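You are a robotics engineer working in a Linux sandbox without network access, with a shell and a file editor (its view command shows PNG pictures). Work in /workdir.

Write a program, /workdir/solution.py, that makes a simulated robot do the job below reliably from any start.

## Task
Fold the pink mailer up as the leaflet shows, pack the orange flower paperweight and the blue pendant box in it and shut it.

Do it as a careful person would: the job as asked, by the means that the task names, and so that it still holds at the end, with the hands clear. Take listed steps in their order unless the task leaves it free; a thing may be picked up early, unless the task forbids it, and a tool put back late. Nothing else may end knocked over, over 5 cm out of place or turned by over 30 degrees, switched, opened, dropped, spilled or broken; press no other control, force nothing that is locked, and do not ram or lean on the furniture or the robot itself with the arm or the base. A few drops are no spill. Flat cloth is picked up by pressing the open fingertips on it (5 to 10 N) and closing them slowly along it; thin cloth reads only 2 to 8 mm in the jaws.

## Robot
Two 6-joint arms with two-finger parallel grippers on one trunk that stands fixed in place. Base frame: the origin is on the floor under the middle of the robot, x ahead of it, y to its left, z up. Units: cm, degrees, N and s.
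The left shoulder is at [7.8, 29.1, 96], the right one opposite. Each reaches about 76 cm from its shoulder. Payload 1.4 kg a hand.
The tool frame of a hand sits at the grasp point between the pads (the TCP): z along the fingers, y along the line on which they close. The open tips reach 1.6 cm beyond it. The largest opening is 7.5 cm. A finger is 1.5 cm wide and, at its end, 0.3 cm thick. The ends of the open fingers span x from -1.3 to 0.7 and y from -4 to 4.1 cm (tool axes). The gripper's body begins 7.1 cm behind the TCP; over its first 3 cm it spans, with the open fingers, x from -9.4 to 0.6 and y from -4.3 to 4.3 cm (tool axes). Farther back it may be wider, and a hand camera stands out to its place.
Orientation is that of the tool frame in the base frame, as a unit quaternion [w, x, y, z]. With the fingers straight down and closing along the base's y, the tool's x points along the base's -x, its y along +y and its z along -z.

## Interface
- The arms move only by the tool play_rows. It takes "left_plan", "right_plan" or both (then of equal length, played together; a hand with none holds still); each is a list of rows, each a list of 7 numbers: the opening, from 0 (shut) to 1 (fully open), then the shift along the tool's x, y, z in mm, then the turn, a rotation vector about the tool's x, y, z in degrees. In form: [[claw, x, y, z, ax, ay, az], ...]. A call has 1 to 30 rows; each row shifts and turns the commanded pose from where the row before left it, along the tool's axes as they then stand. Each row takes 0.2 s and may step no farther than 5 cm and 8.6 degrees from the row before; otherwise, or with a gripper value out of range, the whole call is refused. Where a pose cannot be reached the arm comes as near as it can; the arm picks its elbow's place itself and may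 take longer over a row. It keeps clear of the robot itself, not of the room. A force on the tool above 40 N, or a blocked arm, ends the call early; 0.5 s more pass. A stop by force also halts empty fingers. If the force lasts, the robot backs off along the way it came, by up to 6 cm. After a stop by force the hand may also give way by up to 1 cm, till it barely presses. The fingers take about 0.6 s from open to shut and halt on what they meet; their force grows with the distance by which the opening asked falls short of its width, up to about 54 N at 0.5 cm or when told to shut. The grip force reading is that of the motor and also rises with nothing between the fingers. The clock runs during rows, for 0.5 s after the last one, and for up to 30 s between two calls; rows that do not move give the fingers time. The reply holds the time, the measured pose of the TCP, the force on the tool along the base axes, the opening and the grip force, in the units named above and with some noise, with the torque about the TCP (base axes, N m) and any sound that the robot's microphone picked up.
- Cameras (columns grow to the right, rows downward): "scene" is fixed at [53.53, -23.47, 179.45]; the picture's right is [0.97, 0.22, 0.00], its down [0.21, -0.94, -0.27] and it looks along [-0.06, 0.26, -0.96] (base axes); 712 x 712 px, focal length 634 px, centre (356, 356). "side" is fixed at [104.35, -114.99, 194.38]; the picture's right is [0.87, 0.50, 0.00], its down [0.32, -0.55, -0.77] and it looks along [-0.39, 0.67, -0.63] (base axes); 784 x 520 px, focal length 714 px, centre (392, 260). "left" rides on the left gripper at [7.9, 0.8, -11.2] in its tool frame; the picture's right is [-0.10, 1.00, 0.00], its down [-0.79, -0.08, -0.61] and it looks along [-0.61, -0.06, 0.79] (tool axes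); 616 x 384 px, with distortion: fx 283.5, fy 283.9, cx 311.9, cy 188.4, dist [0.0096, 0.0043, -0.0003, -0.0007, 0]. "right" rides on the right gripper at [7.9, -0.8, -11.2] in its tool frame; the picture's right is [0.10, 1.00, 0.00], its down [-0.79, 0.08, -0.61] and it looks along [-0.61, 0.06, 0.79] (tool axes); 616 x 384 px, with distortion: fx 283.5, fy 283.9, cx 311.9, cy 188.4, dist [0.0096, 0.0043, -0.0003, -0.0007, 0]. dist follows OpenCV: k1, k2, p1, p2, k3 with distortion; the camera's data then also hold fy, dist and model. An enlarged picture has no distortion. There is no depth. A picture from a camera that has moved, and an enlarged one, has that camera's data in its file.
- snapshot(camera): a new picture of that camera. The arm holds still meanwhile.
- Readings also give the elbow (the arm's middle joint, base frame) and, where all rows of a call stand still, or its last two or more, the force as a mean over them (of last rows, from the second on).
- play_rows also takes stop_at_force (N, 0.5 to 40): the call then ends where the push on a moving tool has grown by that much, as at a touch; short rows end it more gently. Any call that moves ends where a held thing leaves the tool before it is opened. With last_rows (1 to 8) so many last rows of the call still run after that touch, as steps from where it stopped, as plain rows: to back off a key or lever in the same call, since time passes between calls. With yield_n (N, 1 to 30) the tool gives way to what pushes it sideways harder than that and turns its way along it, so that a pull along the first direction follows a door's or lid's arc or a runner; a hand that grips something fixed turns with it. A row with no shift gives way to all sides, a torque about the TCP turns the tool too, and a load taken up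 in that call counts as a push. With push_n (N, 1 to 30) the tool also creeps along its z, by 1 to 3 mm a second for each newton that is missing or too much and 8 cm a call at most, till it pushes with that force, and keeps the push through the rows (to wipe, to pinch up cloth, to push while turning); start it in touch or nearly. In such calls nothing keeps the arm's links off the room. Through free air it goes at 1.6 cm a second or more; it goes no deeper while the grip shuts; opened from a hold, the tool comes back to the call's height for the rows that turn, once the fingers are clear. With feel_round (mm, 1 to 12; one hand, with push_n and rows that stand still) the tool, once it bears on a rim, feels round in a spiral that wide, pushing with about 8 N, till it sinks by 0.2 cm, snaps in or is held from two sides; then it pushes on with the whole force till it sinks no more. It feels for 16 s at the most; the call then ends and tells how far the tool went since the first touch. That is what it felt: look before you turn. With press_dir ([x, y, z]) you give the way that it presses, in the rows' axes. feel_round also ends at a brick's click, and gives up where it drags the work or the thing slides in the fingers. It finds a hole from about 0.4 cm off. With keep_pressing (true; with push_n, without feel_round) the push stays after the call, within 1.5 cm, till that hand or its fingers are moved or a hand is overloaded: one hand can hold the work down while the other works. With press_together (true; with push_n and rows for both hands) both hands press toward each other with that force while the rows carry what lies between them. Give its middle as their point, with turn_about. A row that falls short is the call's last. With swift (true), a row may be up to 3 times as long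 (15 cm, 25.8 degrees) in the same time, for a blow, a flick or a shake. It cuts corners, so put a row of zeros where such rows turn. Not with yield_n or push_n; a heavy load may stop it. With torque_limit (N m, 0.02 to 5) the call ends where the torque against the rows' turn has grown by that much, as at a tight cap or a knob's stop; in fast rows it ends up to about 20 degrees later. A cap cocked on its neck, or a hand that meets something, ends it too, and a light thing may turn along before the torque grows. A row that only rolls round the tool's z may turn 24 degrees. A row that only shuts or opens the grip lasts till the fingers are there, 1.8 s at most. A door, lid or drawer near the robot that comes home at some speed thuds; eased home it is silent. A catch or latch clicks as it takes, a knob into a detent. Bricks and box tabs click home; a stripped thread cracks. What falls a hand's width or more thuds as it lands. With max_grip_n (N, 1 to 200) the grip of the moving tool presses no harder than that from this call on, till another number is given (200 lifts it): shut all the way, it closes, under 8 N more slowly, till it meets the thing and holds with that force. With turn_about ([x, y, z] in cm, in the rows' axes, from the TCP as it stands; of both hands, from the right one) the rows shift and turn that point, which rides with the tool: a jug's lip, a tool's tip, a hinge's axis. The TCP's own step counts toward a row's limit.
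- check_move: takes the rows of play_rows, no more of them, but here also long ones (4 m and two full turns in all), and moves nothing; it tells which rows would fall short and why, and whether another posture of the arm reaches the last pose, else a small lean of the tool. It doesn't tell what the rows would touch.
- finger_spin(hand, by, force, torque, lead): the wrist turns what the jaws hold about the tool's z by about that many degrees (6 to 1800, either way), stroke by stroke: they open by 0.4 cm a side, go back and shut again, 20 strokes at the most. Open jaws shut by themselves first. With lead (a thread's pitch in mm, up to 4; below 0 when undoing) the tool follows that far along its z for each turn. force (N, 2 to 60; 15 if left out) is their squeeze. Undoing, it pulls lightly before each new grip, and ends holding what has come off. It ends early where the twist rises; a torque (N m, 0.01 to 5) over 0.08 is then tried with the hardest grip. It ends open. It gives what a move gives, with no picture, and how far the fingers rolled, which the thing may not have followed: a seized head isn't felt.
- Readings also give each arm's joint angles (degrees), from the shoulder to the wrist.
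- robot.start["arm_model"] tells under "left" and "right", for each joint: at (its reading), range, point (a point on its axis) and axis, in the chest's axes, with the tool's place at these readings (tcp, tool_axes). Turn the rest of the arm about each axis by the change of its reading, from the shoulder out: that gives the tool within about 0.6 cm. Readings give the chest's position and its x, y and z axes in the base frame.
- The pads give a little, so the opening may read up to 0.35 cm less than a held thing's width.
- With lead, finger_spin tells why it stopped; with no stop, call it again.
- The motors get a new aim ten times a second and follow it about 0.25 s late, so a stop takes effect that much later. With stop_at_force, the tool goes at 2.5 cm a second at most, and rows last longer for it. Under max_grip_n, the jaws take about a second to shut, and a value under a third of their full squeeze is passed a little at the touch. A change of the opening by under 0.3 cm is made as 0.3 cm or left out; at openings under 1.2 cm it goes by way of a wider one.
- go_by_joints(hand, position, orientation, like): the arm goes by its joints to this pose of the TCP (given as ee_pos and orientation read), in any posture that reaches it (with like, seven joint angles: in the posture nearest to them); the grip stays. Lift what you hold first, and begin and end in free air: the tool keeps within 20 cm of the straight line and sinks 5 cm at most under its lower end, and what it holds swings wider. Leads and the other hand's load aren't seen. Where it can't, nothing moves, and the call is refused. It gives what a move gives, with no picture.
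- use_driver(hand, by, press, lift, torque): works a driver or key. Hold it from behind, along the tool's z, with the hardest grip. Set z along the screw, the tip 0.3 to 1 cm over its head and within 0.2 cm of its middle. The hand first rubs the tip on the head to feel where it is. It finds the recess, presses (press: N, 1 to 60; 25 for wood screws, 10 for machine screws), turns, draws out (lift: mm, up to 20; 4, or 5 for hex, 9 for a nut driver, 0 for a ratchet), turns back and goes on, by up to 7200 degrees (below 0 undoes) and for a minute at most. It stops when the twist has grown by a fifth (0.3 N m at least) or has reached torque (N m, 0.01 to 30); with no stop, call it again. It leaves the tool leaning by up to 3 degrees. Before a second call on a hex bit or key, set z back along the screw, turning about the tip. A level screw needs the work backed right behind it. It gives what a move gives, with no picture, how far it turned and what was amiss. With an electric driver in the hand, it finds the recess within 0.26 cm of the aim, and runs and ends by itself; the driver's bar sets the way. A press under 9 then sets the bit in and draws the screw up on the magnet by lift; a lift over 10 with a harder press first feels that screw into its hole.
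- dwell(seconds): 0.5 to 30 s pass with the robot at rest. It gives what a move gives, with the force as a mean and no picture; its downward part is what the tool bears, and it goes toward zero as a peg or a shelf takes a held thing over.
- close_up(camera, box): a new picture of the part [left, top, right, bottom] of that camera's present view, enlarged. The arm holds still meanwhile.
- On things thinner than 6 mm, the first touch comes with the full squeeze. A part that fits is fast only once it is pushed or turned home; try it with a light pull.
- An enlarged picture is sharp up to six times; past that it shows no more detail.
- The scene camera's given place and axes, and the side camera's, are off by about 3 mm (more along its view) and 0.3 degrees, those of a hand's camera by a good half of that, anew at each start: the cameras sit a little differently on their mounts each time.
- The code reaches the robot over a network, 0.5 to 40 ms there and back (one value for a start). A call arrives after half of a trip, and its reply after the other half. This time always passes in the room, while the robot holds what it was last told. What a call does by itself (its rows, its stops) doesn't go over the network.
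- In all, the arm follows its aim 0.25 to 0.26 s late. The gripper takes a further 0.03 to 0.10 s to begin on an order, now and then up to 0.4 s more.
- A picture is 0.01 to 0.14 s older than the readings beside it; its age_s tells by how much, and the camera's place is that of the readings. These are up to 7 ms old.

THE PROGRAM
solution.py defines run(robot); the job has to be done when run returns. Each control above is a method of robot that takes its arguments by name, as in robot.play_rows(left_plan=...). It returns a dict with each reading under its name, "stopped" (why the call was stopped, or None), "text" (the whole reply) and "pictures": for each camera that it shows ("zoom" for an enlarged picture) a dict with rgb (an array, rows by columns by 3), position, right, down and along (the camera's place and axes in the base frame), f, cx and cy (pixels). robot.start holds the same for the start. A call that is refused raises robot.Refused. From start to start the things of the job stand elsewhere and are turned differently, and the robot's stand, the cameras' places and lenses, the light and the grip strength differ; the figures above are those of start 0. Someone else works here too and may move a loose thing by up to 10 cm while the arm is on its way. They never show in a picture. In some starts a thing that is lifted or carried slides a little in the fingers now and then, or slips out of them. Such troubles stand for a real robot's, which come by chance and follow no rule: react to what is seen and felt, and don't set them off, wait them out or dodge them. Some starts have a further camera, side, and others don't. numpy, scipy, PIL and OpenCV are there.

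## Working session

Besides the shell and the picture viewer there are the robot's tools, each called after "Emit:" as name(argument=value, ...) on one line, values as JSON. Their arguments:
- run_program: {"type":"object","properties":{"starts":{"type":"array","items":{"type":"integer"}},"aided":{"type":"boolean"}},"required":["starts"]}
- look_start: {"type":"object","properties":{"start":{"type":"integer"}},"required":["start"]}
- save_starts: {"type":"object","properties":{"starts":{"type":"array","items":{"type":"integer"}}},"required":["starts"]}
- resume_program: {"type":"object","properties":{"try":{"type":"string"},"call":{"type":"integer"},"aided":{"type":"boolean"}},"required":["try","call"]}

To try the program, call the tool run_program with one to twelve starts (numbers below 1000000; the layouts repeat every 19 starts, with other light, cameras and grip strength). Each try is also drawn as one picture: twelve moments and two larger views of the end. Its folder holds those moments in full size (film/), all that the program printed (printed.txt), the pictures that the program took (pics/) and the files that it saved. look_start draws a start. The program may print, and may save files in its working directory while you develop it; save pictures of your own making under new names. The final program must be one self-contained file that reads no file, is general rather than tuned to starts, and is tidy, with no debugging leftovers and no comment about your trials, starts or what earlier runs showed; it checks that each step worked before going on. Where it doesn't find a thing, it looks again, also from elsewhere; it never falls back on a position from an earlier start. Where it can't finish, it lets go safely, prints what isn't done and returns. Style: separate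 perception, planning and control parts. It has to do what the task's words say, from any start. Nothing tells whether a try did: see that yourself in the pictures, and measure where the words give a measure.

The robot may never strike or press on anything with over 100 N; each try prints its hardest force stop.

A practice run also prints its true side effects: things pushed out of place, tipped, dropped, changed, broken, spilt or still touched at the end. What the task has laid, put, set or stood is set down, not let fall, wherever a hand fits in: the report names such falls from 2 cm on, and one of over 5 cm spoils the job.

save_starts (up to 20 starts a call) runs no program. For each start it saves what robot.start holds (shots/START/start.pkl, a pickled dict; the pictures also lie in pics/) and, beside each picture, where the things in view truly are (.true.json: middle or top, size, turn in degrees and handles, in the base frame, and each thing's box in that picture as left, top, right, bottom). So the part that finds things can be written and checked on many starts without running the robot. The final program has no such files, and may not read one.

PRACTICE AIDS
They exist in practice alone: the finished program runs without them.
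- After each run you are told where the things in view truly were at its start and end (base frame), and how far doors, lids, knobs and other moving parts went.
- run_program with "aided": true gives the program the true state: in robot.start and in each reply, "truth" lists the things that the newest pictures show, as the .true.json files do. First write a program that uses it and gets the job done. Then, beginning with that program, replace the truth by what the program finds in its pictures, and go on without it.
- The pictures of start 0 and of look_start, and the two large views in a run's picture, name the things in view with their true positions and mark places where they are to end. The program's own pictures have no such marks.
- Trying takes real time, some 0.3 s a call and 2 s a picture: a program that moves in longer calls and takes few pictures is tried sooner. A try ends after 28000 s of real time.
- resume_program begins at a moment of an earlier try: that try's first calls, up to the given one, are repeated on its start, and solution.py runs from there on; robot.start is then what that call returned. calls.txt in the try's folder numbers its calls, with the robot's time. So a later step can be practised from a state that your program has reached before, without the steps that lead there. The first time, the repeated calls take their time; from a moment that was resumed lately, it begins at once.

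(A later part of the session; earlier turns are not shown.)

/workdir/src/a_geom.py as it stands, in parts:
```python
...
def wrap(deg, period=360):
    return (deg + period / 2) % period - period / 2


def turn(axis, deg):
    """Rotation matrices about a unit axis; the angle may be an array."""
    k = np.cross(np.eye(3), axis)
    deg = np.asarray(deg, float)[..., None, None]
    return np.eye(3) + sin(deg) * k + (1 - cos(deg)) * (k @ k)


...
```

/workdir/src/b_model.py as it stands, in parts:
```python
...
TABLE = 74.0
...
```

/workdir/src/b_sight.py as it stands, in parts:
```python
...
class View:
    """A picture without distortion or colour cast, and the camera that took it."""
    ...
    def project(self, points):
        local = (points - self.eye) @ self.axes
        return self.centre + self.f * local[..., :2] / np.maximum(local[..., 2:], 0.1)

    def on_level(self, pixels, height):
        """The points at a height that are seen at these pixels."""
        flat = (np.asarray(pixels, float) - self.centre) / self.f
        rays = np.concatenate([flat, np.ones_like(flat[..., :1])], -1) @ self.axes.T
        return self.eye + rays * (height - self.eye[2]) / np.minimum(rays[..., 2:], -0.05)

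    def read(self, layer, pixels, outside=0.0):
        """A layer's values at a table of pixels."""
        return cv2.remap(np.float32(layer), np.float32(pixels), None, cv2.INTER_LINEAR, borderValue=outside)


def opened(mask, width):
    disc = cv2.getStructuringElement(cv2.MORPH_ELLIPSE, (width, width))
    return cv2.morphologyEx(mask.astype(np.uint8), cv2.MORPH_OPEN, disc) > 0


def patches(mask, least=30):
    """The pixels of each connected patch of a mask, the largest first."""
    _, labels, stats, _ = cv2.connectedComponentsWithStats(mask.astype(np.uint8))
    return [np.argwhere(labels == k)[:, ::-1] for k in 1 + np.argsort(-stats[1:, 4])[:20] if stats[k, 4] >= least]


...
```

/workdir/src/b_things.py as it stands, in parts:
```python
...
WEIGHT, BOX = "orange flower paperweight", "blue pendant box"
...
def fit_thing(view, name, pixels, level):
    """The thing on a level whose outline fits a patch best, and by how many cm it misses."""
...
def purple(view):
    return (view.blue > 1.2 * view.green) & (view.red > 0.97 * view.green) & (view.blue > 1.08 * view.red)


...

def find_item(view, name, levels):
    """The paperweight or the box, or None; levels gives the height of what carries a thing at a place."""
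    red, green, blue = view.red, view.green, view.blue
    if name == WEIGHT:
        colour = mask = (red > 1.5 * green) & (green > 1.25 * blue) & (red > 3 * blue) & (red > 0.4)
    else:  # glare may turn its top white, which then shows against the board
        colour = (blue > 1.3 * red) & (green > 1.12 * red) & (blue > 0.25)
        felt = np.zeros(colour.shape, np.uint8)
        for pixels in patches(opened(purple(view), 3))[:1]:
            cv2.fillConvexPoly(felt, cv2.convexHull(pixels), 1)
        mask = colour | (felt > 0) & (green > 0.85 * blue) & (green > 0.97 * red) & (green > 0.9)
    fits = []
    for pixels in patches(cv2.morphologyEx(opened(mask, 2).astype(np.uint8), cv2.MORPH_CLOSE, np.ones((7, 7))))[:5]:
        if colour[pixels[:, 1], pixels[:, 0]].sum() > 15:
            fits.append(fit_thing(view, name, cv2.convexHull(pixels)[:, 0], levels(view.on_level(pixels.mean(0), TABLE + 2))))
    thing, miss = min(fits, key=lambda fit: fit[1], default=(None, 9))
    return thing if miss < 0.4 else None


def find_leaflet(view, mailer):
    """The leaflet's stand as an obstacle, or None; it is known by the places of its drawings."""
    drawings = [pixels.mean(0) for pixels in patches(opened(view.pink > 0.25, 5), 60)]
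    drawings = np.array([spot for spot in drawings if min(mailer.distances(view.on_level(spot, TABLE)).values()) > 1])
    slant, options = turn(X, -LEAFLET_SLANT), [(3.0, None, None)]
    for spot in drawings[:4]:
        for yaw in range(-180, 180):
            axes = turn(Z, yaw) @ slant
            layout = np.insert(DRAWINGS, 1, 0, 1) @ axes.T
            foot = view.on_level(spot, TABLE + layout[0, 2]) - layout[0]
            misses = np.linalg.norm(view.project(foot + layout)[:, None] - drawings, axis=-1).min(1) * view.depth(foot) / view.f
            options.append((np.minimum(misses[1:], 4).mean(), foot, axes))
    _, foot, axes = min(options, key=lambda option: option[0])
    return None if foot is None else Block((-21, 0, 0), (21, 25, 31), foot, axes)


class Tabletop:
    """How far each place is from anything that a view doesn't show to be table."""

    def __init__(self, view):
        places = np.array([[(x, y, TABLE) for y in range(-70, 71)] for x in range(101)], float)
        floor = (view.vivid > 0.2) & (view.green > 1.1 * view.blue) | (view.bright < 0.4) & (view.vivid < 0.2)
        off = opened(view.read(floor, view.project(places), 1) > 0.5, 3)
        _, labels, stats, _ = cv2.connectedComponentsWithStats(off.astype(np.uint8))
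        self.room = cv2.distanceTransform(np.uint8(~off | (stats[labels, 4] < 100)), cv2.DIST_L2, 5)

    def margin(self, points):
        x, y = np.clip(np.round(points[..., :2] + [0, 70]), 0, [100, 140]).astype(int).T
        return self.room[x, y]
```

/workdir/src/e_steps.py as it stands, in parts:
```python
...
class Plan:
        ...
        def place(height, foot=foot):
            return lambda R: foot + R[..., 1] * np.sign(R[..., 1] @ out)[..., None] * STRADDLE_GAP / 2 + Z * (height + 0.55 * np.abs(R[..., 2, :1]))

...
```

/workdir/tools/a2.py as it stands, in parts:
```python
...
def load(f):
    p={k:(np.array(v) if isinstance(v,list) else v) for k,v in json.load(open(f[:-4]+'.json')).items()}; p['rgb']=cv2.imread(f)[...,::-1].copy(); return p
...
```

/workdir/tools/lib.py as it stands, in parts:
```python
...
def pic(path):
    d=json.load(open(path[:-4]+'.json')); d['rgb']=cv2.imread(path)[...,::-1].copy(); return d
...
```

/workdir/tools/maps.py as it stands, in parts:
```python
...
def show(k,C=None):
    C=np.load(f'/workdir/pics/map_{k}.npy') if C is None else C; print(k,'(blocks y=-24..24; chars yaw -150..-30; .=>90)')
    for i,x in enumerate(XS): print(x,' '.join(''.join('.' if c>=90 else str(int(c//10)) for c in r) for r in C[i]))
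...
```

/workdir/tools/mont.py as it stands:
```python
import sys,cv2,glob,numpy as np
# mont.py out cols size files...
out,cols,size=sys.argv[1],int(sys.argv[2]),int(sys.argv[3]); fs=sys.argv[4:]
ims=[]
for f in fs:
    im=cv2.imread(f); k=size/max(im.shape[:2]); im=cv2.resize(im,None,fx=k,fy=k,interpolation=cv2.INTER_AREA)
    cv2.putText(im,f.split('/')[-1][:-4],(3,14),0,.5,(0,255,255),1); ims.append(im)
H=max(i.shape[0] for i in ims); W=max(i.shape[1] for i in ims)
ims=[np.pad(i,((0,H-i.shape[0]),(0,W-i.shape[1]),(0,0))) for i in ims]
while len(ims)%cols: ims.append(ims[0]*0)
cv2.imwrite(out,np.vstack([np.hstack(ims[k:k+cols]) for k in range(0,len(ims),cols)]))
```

View /workdir/pics/m.png

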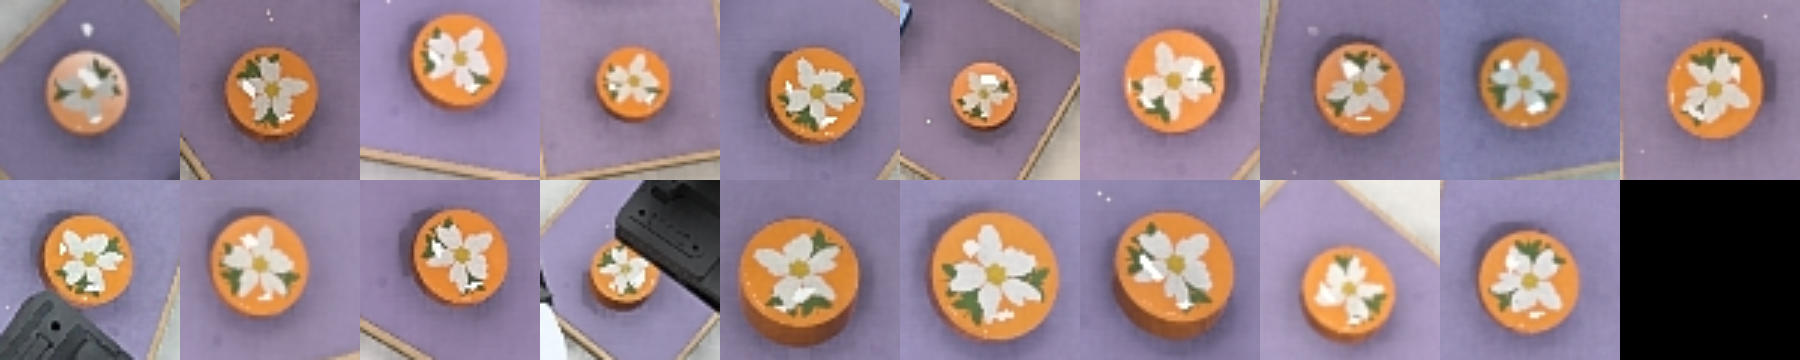

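```bash
cd /workdir && python3 - <<'E'
s=open('src/b_things.py').read()
a=s.index('def find_item'); b=s.index('def find_leaflet')
s=s[:a]+'''def find_item(view, name, level):
    """The paperweight or the box, or None; level gives the height of what carries a thing at a place."""
    red, green, blue = view.red, view.green, view.blue
    if name == WEIGHT:
        colour = (red > 1.28 * green) & (green > 1.15 * blue) & (red > 0.45)
    else:
        colour = (blue > 1.25 * red) & (green > 1.1 * red) & (blue > 0.25)
    felt = np.zeros(colour.shape, np.uint8)
    for pixels in patches(opened(purple(view), 3))[:1]:
        cv2.fillConvexPoly(felt, cv2.convexHull(pixels), 1)
    pale = (cv2.erode(felt, np.ones((5, 5))) > 0) & (green > 0.88 * blue) & (green > 0.9)  # print or glare, where it shows against the board
    fits = []
    for pixels in patches(cv2.morphologyEx(np.uint8(opened(colour | pale, 3)), cv2.MORPH_CLOSE, np.ones((5, 5))))[:8]:
        if colour[pixels[:, 1], pixels[:, 0]].mean() > 0.04:
            fits.append(fit_thing(view, name, cv2.convexHull(pixels)[:, 0], level(view.on_level(pixels.mean(0), TABLE + 2))))
    thing, miss = min(fits, key=lambda fit: fit[1], default=(None, 9))
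    return thing if miss < 0.3 else None


'''+s[b:]
open('src/b_things.py','w').write(s)
E
cat > /tmp/t.py <<'E'
import sys; sys.path.insert(0,'/workdir/tools')
from lib import *
for s in range(19):
  out=str(s)
  for c in ('scene','side'):
    path=f'/workdir/shots/{s}/pics/000_{c}.png'; v=View(pic(path)); d=json.load(open(path[:-4]+'.true.json')); T={t['name']:t for t in (d if isinstance(d,list) else d['things'])}
    for n in (WEIGHT,BOX):
        i=find_item(v,n,lambda p:TABLE+1.1); t=T.get(n); out+=' | '+(f"{(i.foot-t['centre'])[:2]} {wrap(i.yaw-t['yaw'],180)*(n==BOX):.0f}" if i and t else f'{bool(i)} {bool(t)}')
  print(out)
E
timeout 500 python3 /tmp/t.py; cat /tmp/maps.log
```

```text
0 | [-0.35 -0.1 ] -0 | [-0.38 -0.09] -1 | False True | [-0.32  0.4 ] -1
1 | [-0.16 -0.01] -0 | [-0.09  0.16] -0 | [0.2  0.08] -0 | [0.16 0.38] 0
2 | [0.67 1.42] -0 | [0.76 1.59] 1 | False True | [0.14 0.15] -0
3 | [ 0.6  -0.04] 0 | [ 0.82 -0.13] 0 | False True | False True
4 | [ 0.08 -0.09] -0 | [ 0.08 -0.  ] -0 | [-0.04  0.23] 0 | [-0.1   0.54] -1
5 | [0.71 0.15] 0 | [ 0.84 -0.08] -1 | False True | False True
6 | [-0.22  0.4 ] -0 | [-0.38  0.42] 1 | [-0.1  -0.17] 0 | False True
7 | [0.29 0.04] 0 | [0.48 0.03] -0 | False True | False True
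8 | [-0.46  0.5 ] 0 | [-0.37  0.54] 0 | [ 0.02 -0.25] 0 | [-0.01 -0.03] -1
9 | [0.1  0.24] 0 | [0.04 0.14] 0 | [0.58 0.56] -0 | [0.8 0.8] -1
10 | [0.21 0.59] -0 | [0.24 0.59] 0 | [-0.06  0.03] 0 | [-0.14  0.23] -1
11 | [-0.71  0.03] -0 | [-0.76  0.06] 0 | [0.06 0.09] -0 | [-0.03  0.39] -1
12 | [0.39 0.65] -0 | [0.44 0.74] 0 | [-0.29  0.77] -0 | [-0.4   1.36] 2
13 | False True | False True | False True | [-0.49 -0.35] -4
14 | [-0.03 -0.59] 0 | [-0.27 -0.51] -1 | [-0.08  0.31] -0 | [-0.02  0.46] 0
15 | [ 0.   -0.14] -0 | [ 0.03 -0.15] -0 | False True | [-0.08  0.43] -8
16 | [-0.01 -0.04] 0 | [0.03 0.19] 1 | False True | [-0.01  0.69] -1
17 | [-0.37 -1.03] 0 | [-0.28 -0.83] 0 | False True | [-0.28  0.69] 1
18 | [-0.45 -0.22] 0 | [-0.2  -0.23] -0 | False True | False True
liftF 0.05
liftLE 0.05
```

```bash
cd /workdir && sleep 420; cat /tmp/maps.log; cat > /tmp/t.py <<'E'
import sys; sys.path.insert(0,'/workdir/tools')
from maps import *
for k in S:
    if os.path.exists(f'/workdir/pics/map_{k}.npy'): show(k)
E
python3 /tmp/t.py | sed 's/(blocks.*//'
```

```text
liftF 0.05
liftLE 0.05
K52 0.76
liftF 
32 000010000 000010000 000010130 000030001 000050000 100030000 031010000 000010000 000010000
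36 000000000 000001100 000000010 000000000 000000000 000000000 010000000 001100000 000000000
40 000027000 000012100 000011001 000010000 000010000 000010000 100110000 001210000 000720000
44 0001..200 00018.110 000126101 000021000 0000.0000 000120000 101621000 011.81000 002..1000
48 0018...10 0002...71 0008..111 0001..100 0001.1000 001..1000 111..8000 17...2000 01...8100
liftLE 
32 000000000 000000000 000000000 000000000 000000000 000000000 000000000 000000000 000000000
36 000000000 000000000 000000000 000000000 000001000 000000001 000000000 000000000 000000000
40 000000000 000000000 000000000 721110000 100111100 000000131 000000000 000000000 000000000
44 000000000 010000000 .33100000 ..5.61000 721134311 210011375 10000001. 000000001 000000000
48 431100000 ..6110000 ...721011 .....6111 ..64...44 .61113... 7110111.. 61000001. 310000001
K52 
32 ..8300... ..6200... ..4000... .83000... .73000... .63000... .73000... .74200... ..6302...
36 ...50000. ..830000. ..720001. ..62000.. ..51000.. ..51000.. ..52000.. ..63001.. ...4201..
40 ...830000 ...510000 ...400000 ..8400000 ..8300000 ..7300008 ..8400008 ...52001. ...73112.
44 ....50000 ...830000 ...720000 ...620000 ...510000 ...620000 ...620000 ...741112 ....522..
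48 ....83000 ....51000 ....40000 ....40000 ...830000 ....40000 ....41000 ....621.. ....85...
```

```bash
cd /workdir && python3 tools/mont.py pics/m.png 3 660 shots/10/pics/000_scene.png shots/10/pics/000_side.png shots/5/pics/000_side.png shots/13/pics/000_side.png shots/7/pics/000_side.png shots/14/pics/000_side.png
```

```text
(no output)
```

View /workdir/pics/m.png

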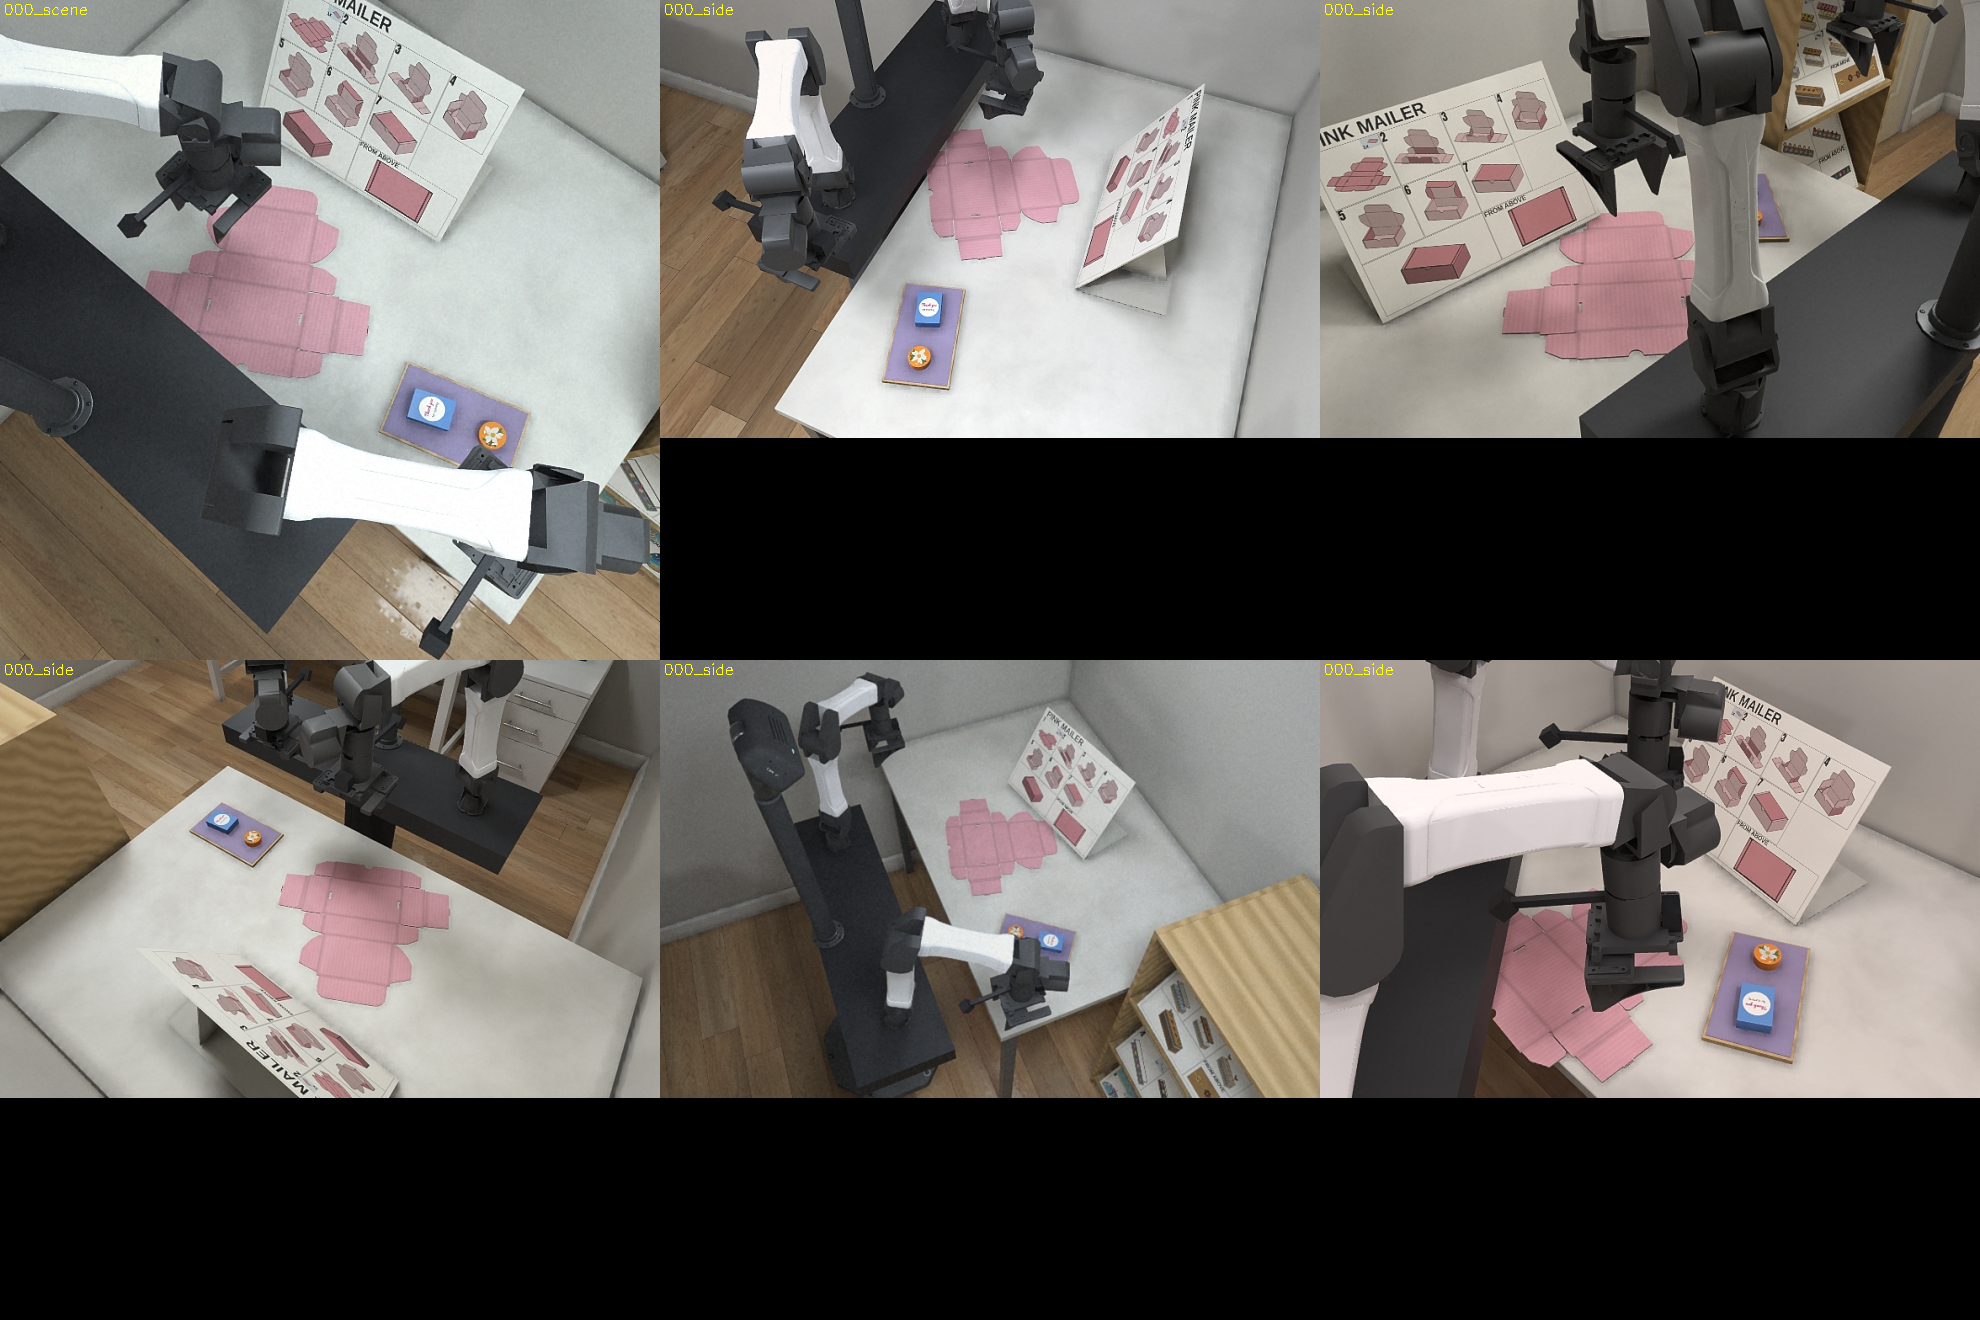

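```bash
cd /workdir && python3 - <<'E'
s=open('src/b_things.py').read()
a=s.index('class Tabletop')
s=s[:a]+'''def find_table(view):
    """The table's near right corner and its axes: along the front edge to the right, to the back, and up."""
    floor = (view.vivid > 0.2) & (view.green > 1.1 * view.blue)
    likeness = np.where(floor, -1, np.where(view.bright > 0.5, 1, -0.1))
    steps, options = np.arange(-60, 70.0), []
    for yaw in range(-150, -29):
        axes = turn(Z, yaw)
        places = [45, 0, TABLE] - steps[:, None, None] * axes[:, 0] + steps[:, None] * axes[:, 1]
        votes = view.read(likeness, view.project(places), -0.1) * (np.linalg.norm(places[..., :2] - [45, -12], axis=-1) < 56)
        totals = votes[::-1, ::-1].cumsum(0).cumsum(1)[::-1, ::-1]
        corner = np.unravel_index(totals.argmax(), totals.shape)
        options.append((totals[corner], places[corner], axes))
    return max(options, key=lambda option: option[0])[1:]
'''
open('src/b_things.py','w').write(s)
E
cat > /tmp/t.py <<'E'
import sys; sys.path.insert(0,'/workdir/tools')
from lib import *
L=pickle.load(open('/workdir/pics/layouts.pkl','rb'))
for s in range(19):
    v=View(pic(f'/workdir/shots/{s}/pics/000_scene.png')); c,A=find_table(v); print(s,c[:2],round(np.degrees(np.arctan2(A[1,0],A[0,0]))),'mailer',((L[s][0]-c)@A)[:2],'board',((L[s][2][0]-c)@A)[:2],'leaf',((L[s][3]['centre']-L[s][3]['axes']@(L[s][3]['half']*[0,1,1])-c)@A)[:2])
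    L[s]=L[s][:4]+((c,A),L[s][5])
    if s==10: print((v.on_level([(552,670),(5.4,178),(172,0)],TABLE)-c)@A)
pickle.dump(L,open('/workdir/pics/layouts.pkl','wb'))
E
timeout 500 python3 /tmp/t.py; cat /tmp/maps.log
```

```text
0 [ 67.62 -39.92] -44 mailer [-57.93  18.41] board [-25.35  12.38] leaf [-61.3   45.66]
1 [ 66.24 -39.27] -46 mailer [-51.78  11.24] board [-20.08  21.44] leaf [-58.13  42.71]
2 [ 60.56 -38.18] -45 mailer [-59.09  19.56] board [-26.27  23.09] leaf [-52.73  47.98]
3 [ 30. -41.] -90 mailer [-58.94  11.7 ] board [-22.45  19.98] leaf [-65.58  42.32]
4 [ 64.02 -36.44] -44 mailer [-55.31  11.96] board [-25.84  15.26] leaf [-53.18  48.42]
5 [  6. -35.] -90 mailer [-55.38  29.11] board [-21.51  34.99] leaf [-65.68  50.76]
6 [ 19.7  -40.45] -89 mailer [-56.55  19.83] board [-28.51  22.21] leaf [-46.28  47.95]
7 [ 30. -40.] -90 mailer [-62.32  18.86] board [-22.3   20.52] leaf [-63.87  42.77]
8 [ 62.64 -42.74] -46 mailer [-61.72  17.57] board [-25.22  21.03] leaf [-51.19  44.98]
9 [ 30. -40.] -90 mailer [-61.46  11.85] board [-26.14  27.85] leaf [-53.37  48.32]
10 [-30.03  25.96] -150 mailer [-32.55  57.08] board [-19.66  93.92] leaf [-60.28  68.09]
[[  8.69 106.19   0.  ]
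 [-53.04   4.07   0.  ]
 [-96.72  22.59   0.  ]]
11 [ 62.68 -36.06] -45 mailer [-56.51  10.97] board [-25.43  12.57] leaf [-58.86  45.07]
12 [ 64.12 -42.1 ] -44 mailer [-59.97  16.47] board [-28.9   22.52] leaf [-70.63  70.55]
13 [ 13.57 -72.01] -66 mailer [-74.81  59.44] board [-40.61  46.19] leaf [-68.25  87.88]
14 [ 53.76 -32.11] -42 mailer [-50.7    9.77] board [-23.77  29.13] leaf [-46.74  49.63]
15 [ 57.02 -36.06] -45 mailer [-53.41  16.  ] board [-25.97  10.54] leaf [-54.96  42.07]
16 [ 63.38 -43.84] -45 mailer [-63.91  12.58] board [-23.31  14.2 ] leaf [-49.86  47.32]
17 [ 59.85 -40.31] -45 mailer [-50.7   19.92] board [-23.5   18.08] leaf [-57.39  43.67]
18 [ 29. -41.] -90 mailer [-64.56  16.97] board [-22.07  23.23] leaf [-49.13  43.84]
liftF 0.05
liftLE 0.05
K52 0.76
```

```bash
cd /workdir && python3 - <<'E'
s=open('src/b_things.py').read()
a=s.index('def find_table')
s=s[:a]+'''def find_table(view):
    """The table's near right corner and its axes: along the front edge to the right, to the back, and up."""
    wood = opened((view.vivid > 0.2) & (view.green > 1.1 * view.blue), 7)
    top = cv2.blur(np.float32((view.bright > 0.6) & (view.vivid < 0.15)), (3, 3))
    beyond_it = np.maximum(wood, 0.35 * opened(view.bright < 0.4, 7))
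    steps, options = np.arange(-60, 60.0), []
    for yaw in range(-135, -29):
        axes = turn(Z, yaw)
        places = [45, -5, TABLE] - steps[:, None, None] * axes[:, 0] + steps[:, None] * axes[:, 1]
        on, off = (view.read(layer, view.project(places)) for layer in (top, beyond_it))
        right, front = (on[2:] * off[:-2]).sum(1)[:60], (on[:, 2:] * off[:, :-2]).sum(0)[:60]
        options.append((right.max() + front.max(), places[right.argmax() + 1, front.argmax() + 1], axes))
    return max(options, key=lambda option: option[0])[1:]
'''
open('src/b_things.py','w').write(s)
E
timeout 500 python3 /tmp/t.py; cat /tmp/maps.log
```

```text
0 [ 67.63 -40.36] -45 mailer [-58.56  17.7 ] board [-25.88  12.24] leaf [-62.4   44.89]
1 [ 66.92 -39.65] -45 mailer [-52.33  11.93] board [-20.46  21.57] leaf [-58.13  43.51]
2 [ 61.15 -38.66] -44 mailer [-59.5   20.53] board [-26.62  23.48] leaf [-52.64  48.83]
3 [ 30. -41.] -90 mailer [-58.94  11.7 ] board [-22.45  19.98] leaf [-65.58  42.32]
4 [ 64.64 -36.48] -44 mailer [-55.78  11.56] board [-26.31  14.86] leaf [-53.65  48.01]
5 [ 16.55 -36.5 ] -89 mailer [-56.55  19.56] board [-22.58  24.84] leaf [-66.47  41.38]
6 [ 19.63 -41.45] -89 mailer [-57.55  19.92] board [-29.51  22.29] leaf [-47.28  48.03]
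7 [ 30.63 -41.26] -89 mailer [-63.25  19.33] board [-23.2  20.3] leaf [-64.38  43.27]
8 [ 64.05 -42.86] -44 mailer [-62.16  18.82] board [-25.56  21.  ] leaf [-50.69  45.85]
9 [ 30.63 -41.26] -89 mailer [-62.51  12.31] board [-26.92  27.69] leaf [-53.79  48.64]
10 [ 15.01 -61.49] -91 mailer [-54.48  10.74] board [-16.26  18.66] leaf [-59.33  40.18]
[[   8.85    0.68    0.  ]
 [-110.48    1.      0.  ]
 [-117.1    47.97    0.  ]]
11 [ 63.23 -36.51] -44 mailer [-57.01  11.89] board [-25.91  12.94] leaf [-58.77  46.03]
12 [ 64.09 -42.48] -45 mailer [-60.5   15.71] board [-29.53  22.3 ] leaf [-72.09  69.6 ]
13 [ 20. -40.] -90 mailer [-60.51  17.44] board [-23.88  19.25] leaf [-66.08  46.1 ]
14 [-0.38 18.18] -133 mailer [-9.03 23.04] board [-28.86  49.63] leaf [-48.95  26.3 ]
15 [ 56.85 -35.91] -44 mailer [-52.9   16.93] board [-25.56  10.99] leaf [-54.    43.02]
16 [ 63.38 -43.18] -45 mailer [-63.44  12.11] board [-22.84  13.74] leaf [-49.4   46.85]
17 [ 60.48 -40.8 ] -44 mailer [-51.13  20.72] board [-23.98  18.4 ] leaf [-57.41  44.58]
18 [ 29. -41.] -90 mailer [-64.56  16.97] board [-22.07  23.23] leaf [-49.13  43.84]
liftF 0.05
liftLE 0.05
K52 0.76
```

```bash
cd /workdir; ls; wc -l src/*.py; cat b3.sh; tail -5 /tmp/maps.log; ps aux | grep maps | head -3
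```

```text
b1.sh
b2.sh
b3.sh
pics
runs
shots
solution.py
src
start0
tools
   162 src/a_geom.py
    89 src/b_model.py
   201 src/b_sight.py
   101 src/b_things.py
   185 src/c_plan.py
   154 src/d_ctrl.py
    15 src/dev1.py
    44 src/dev2.py
    55 src/dev3.py
    30 src/e1.py
    23 src/e10.py
     9 src/e11.py
    20 src/e12.py
     9 src/e13.py
    27 src/e14.py
    20 src/e15.py
    10 src/e16.py
    14 src/e17.py
    10 src/e18.py
     8 src/e19.py
    25 src/e2.py
    11 src/e20.py
    11 src/e21.py
     7 src/e22.py
     9 src/e23.py
     7 src/e24.py
     5 src/e25.py
     6 src/e26.py
     4 src/e27.py
     9 src/e28.py
     4 src/e29.py
    18 src/e3.py
    22 src/e30.py
    10 src/e31.py
    28 src/e32.py
    32 src/e33.py
    39 src/e34.py
    46 src/e35.py
    44 src/e36.py
    25 src/e4.py
     7 src/e40.py
     6 src/e41.py
    10 src/e42.py
     4 src/e43.py
     4 src/e44.py
    24 src/e5.py
    16 src/e6.py
     8 src/e7.py
    26 src/e8.py
     6 src/e9.py
   439 src/e_steps.py
   108 src/extra1.py
   217 src/f_skills.py
    26 src/kin0.py
    46 src/lib0.py
   117 src/lib1.py
   505 src/x_lab.py
  3117 total
#!/bin/bash
# b3.sh exp [run mark]
( cat src/a_geom.py src/b_model.py src/c_plan.py src/e_steps.py src/d_ctrl.py src/f_skills.py src/dev2.py src/dev3.py src/$1.py
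if [ -n "$2" ]; then echo "STATE='$(base64 -w0 runs/$2/mark_$3.pkl)'"; grep "MARK $3 " runs/$2/printed.txt >&2; else echo STATE=None; fi ) > solution.py
python3 -c "import ast;ast.parse(open('solution.py').read())"
liftF 0.05
liftLE 0.05
K52 0.76
```

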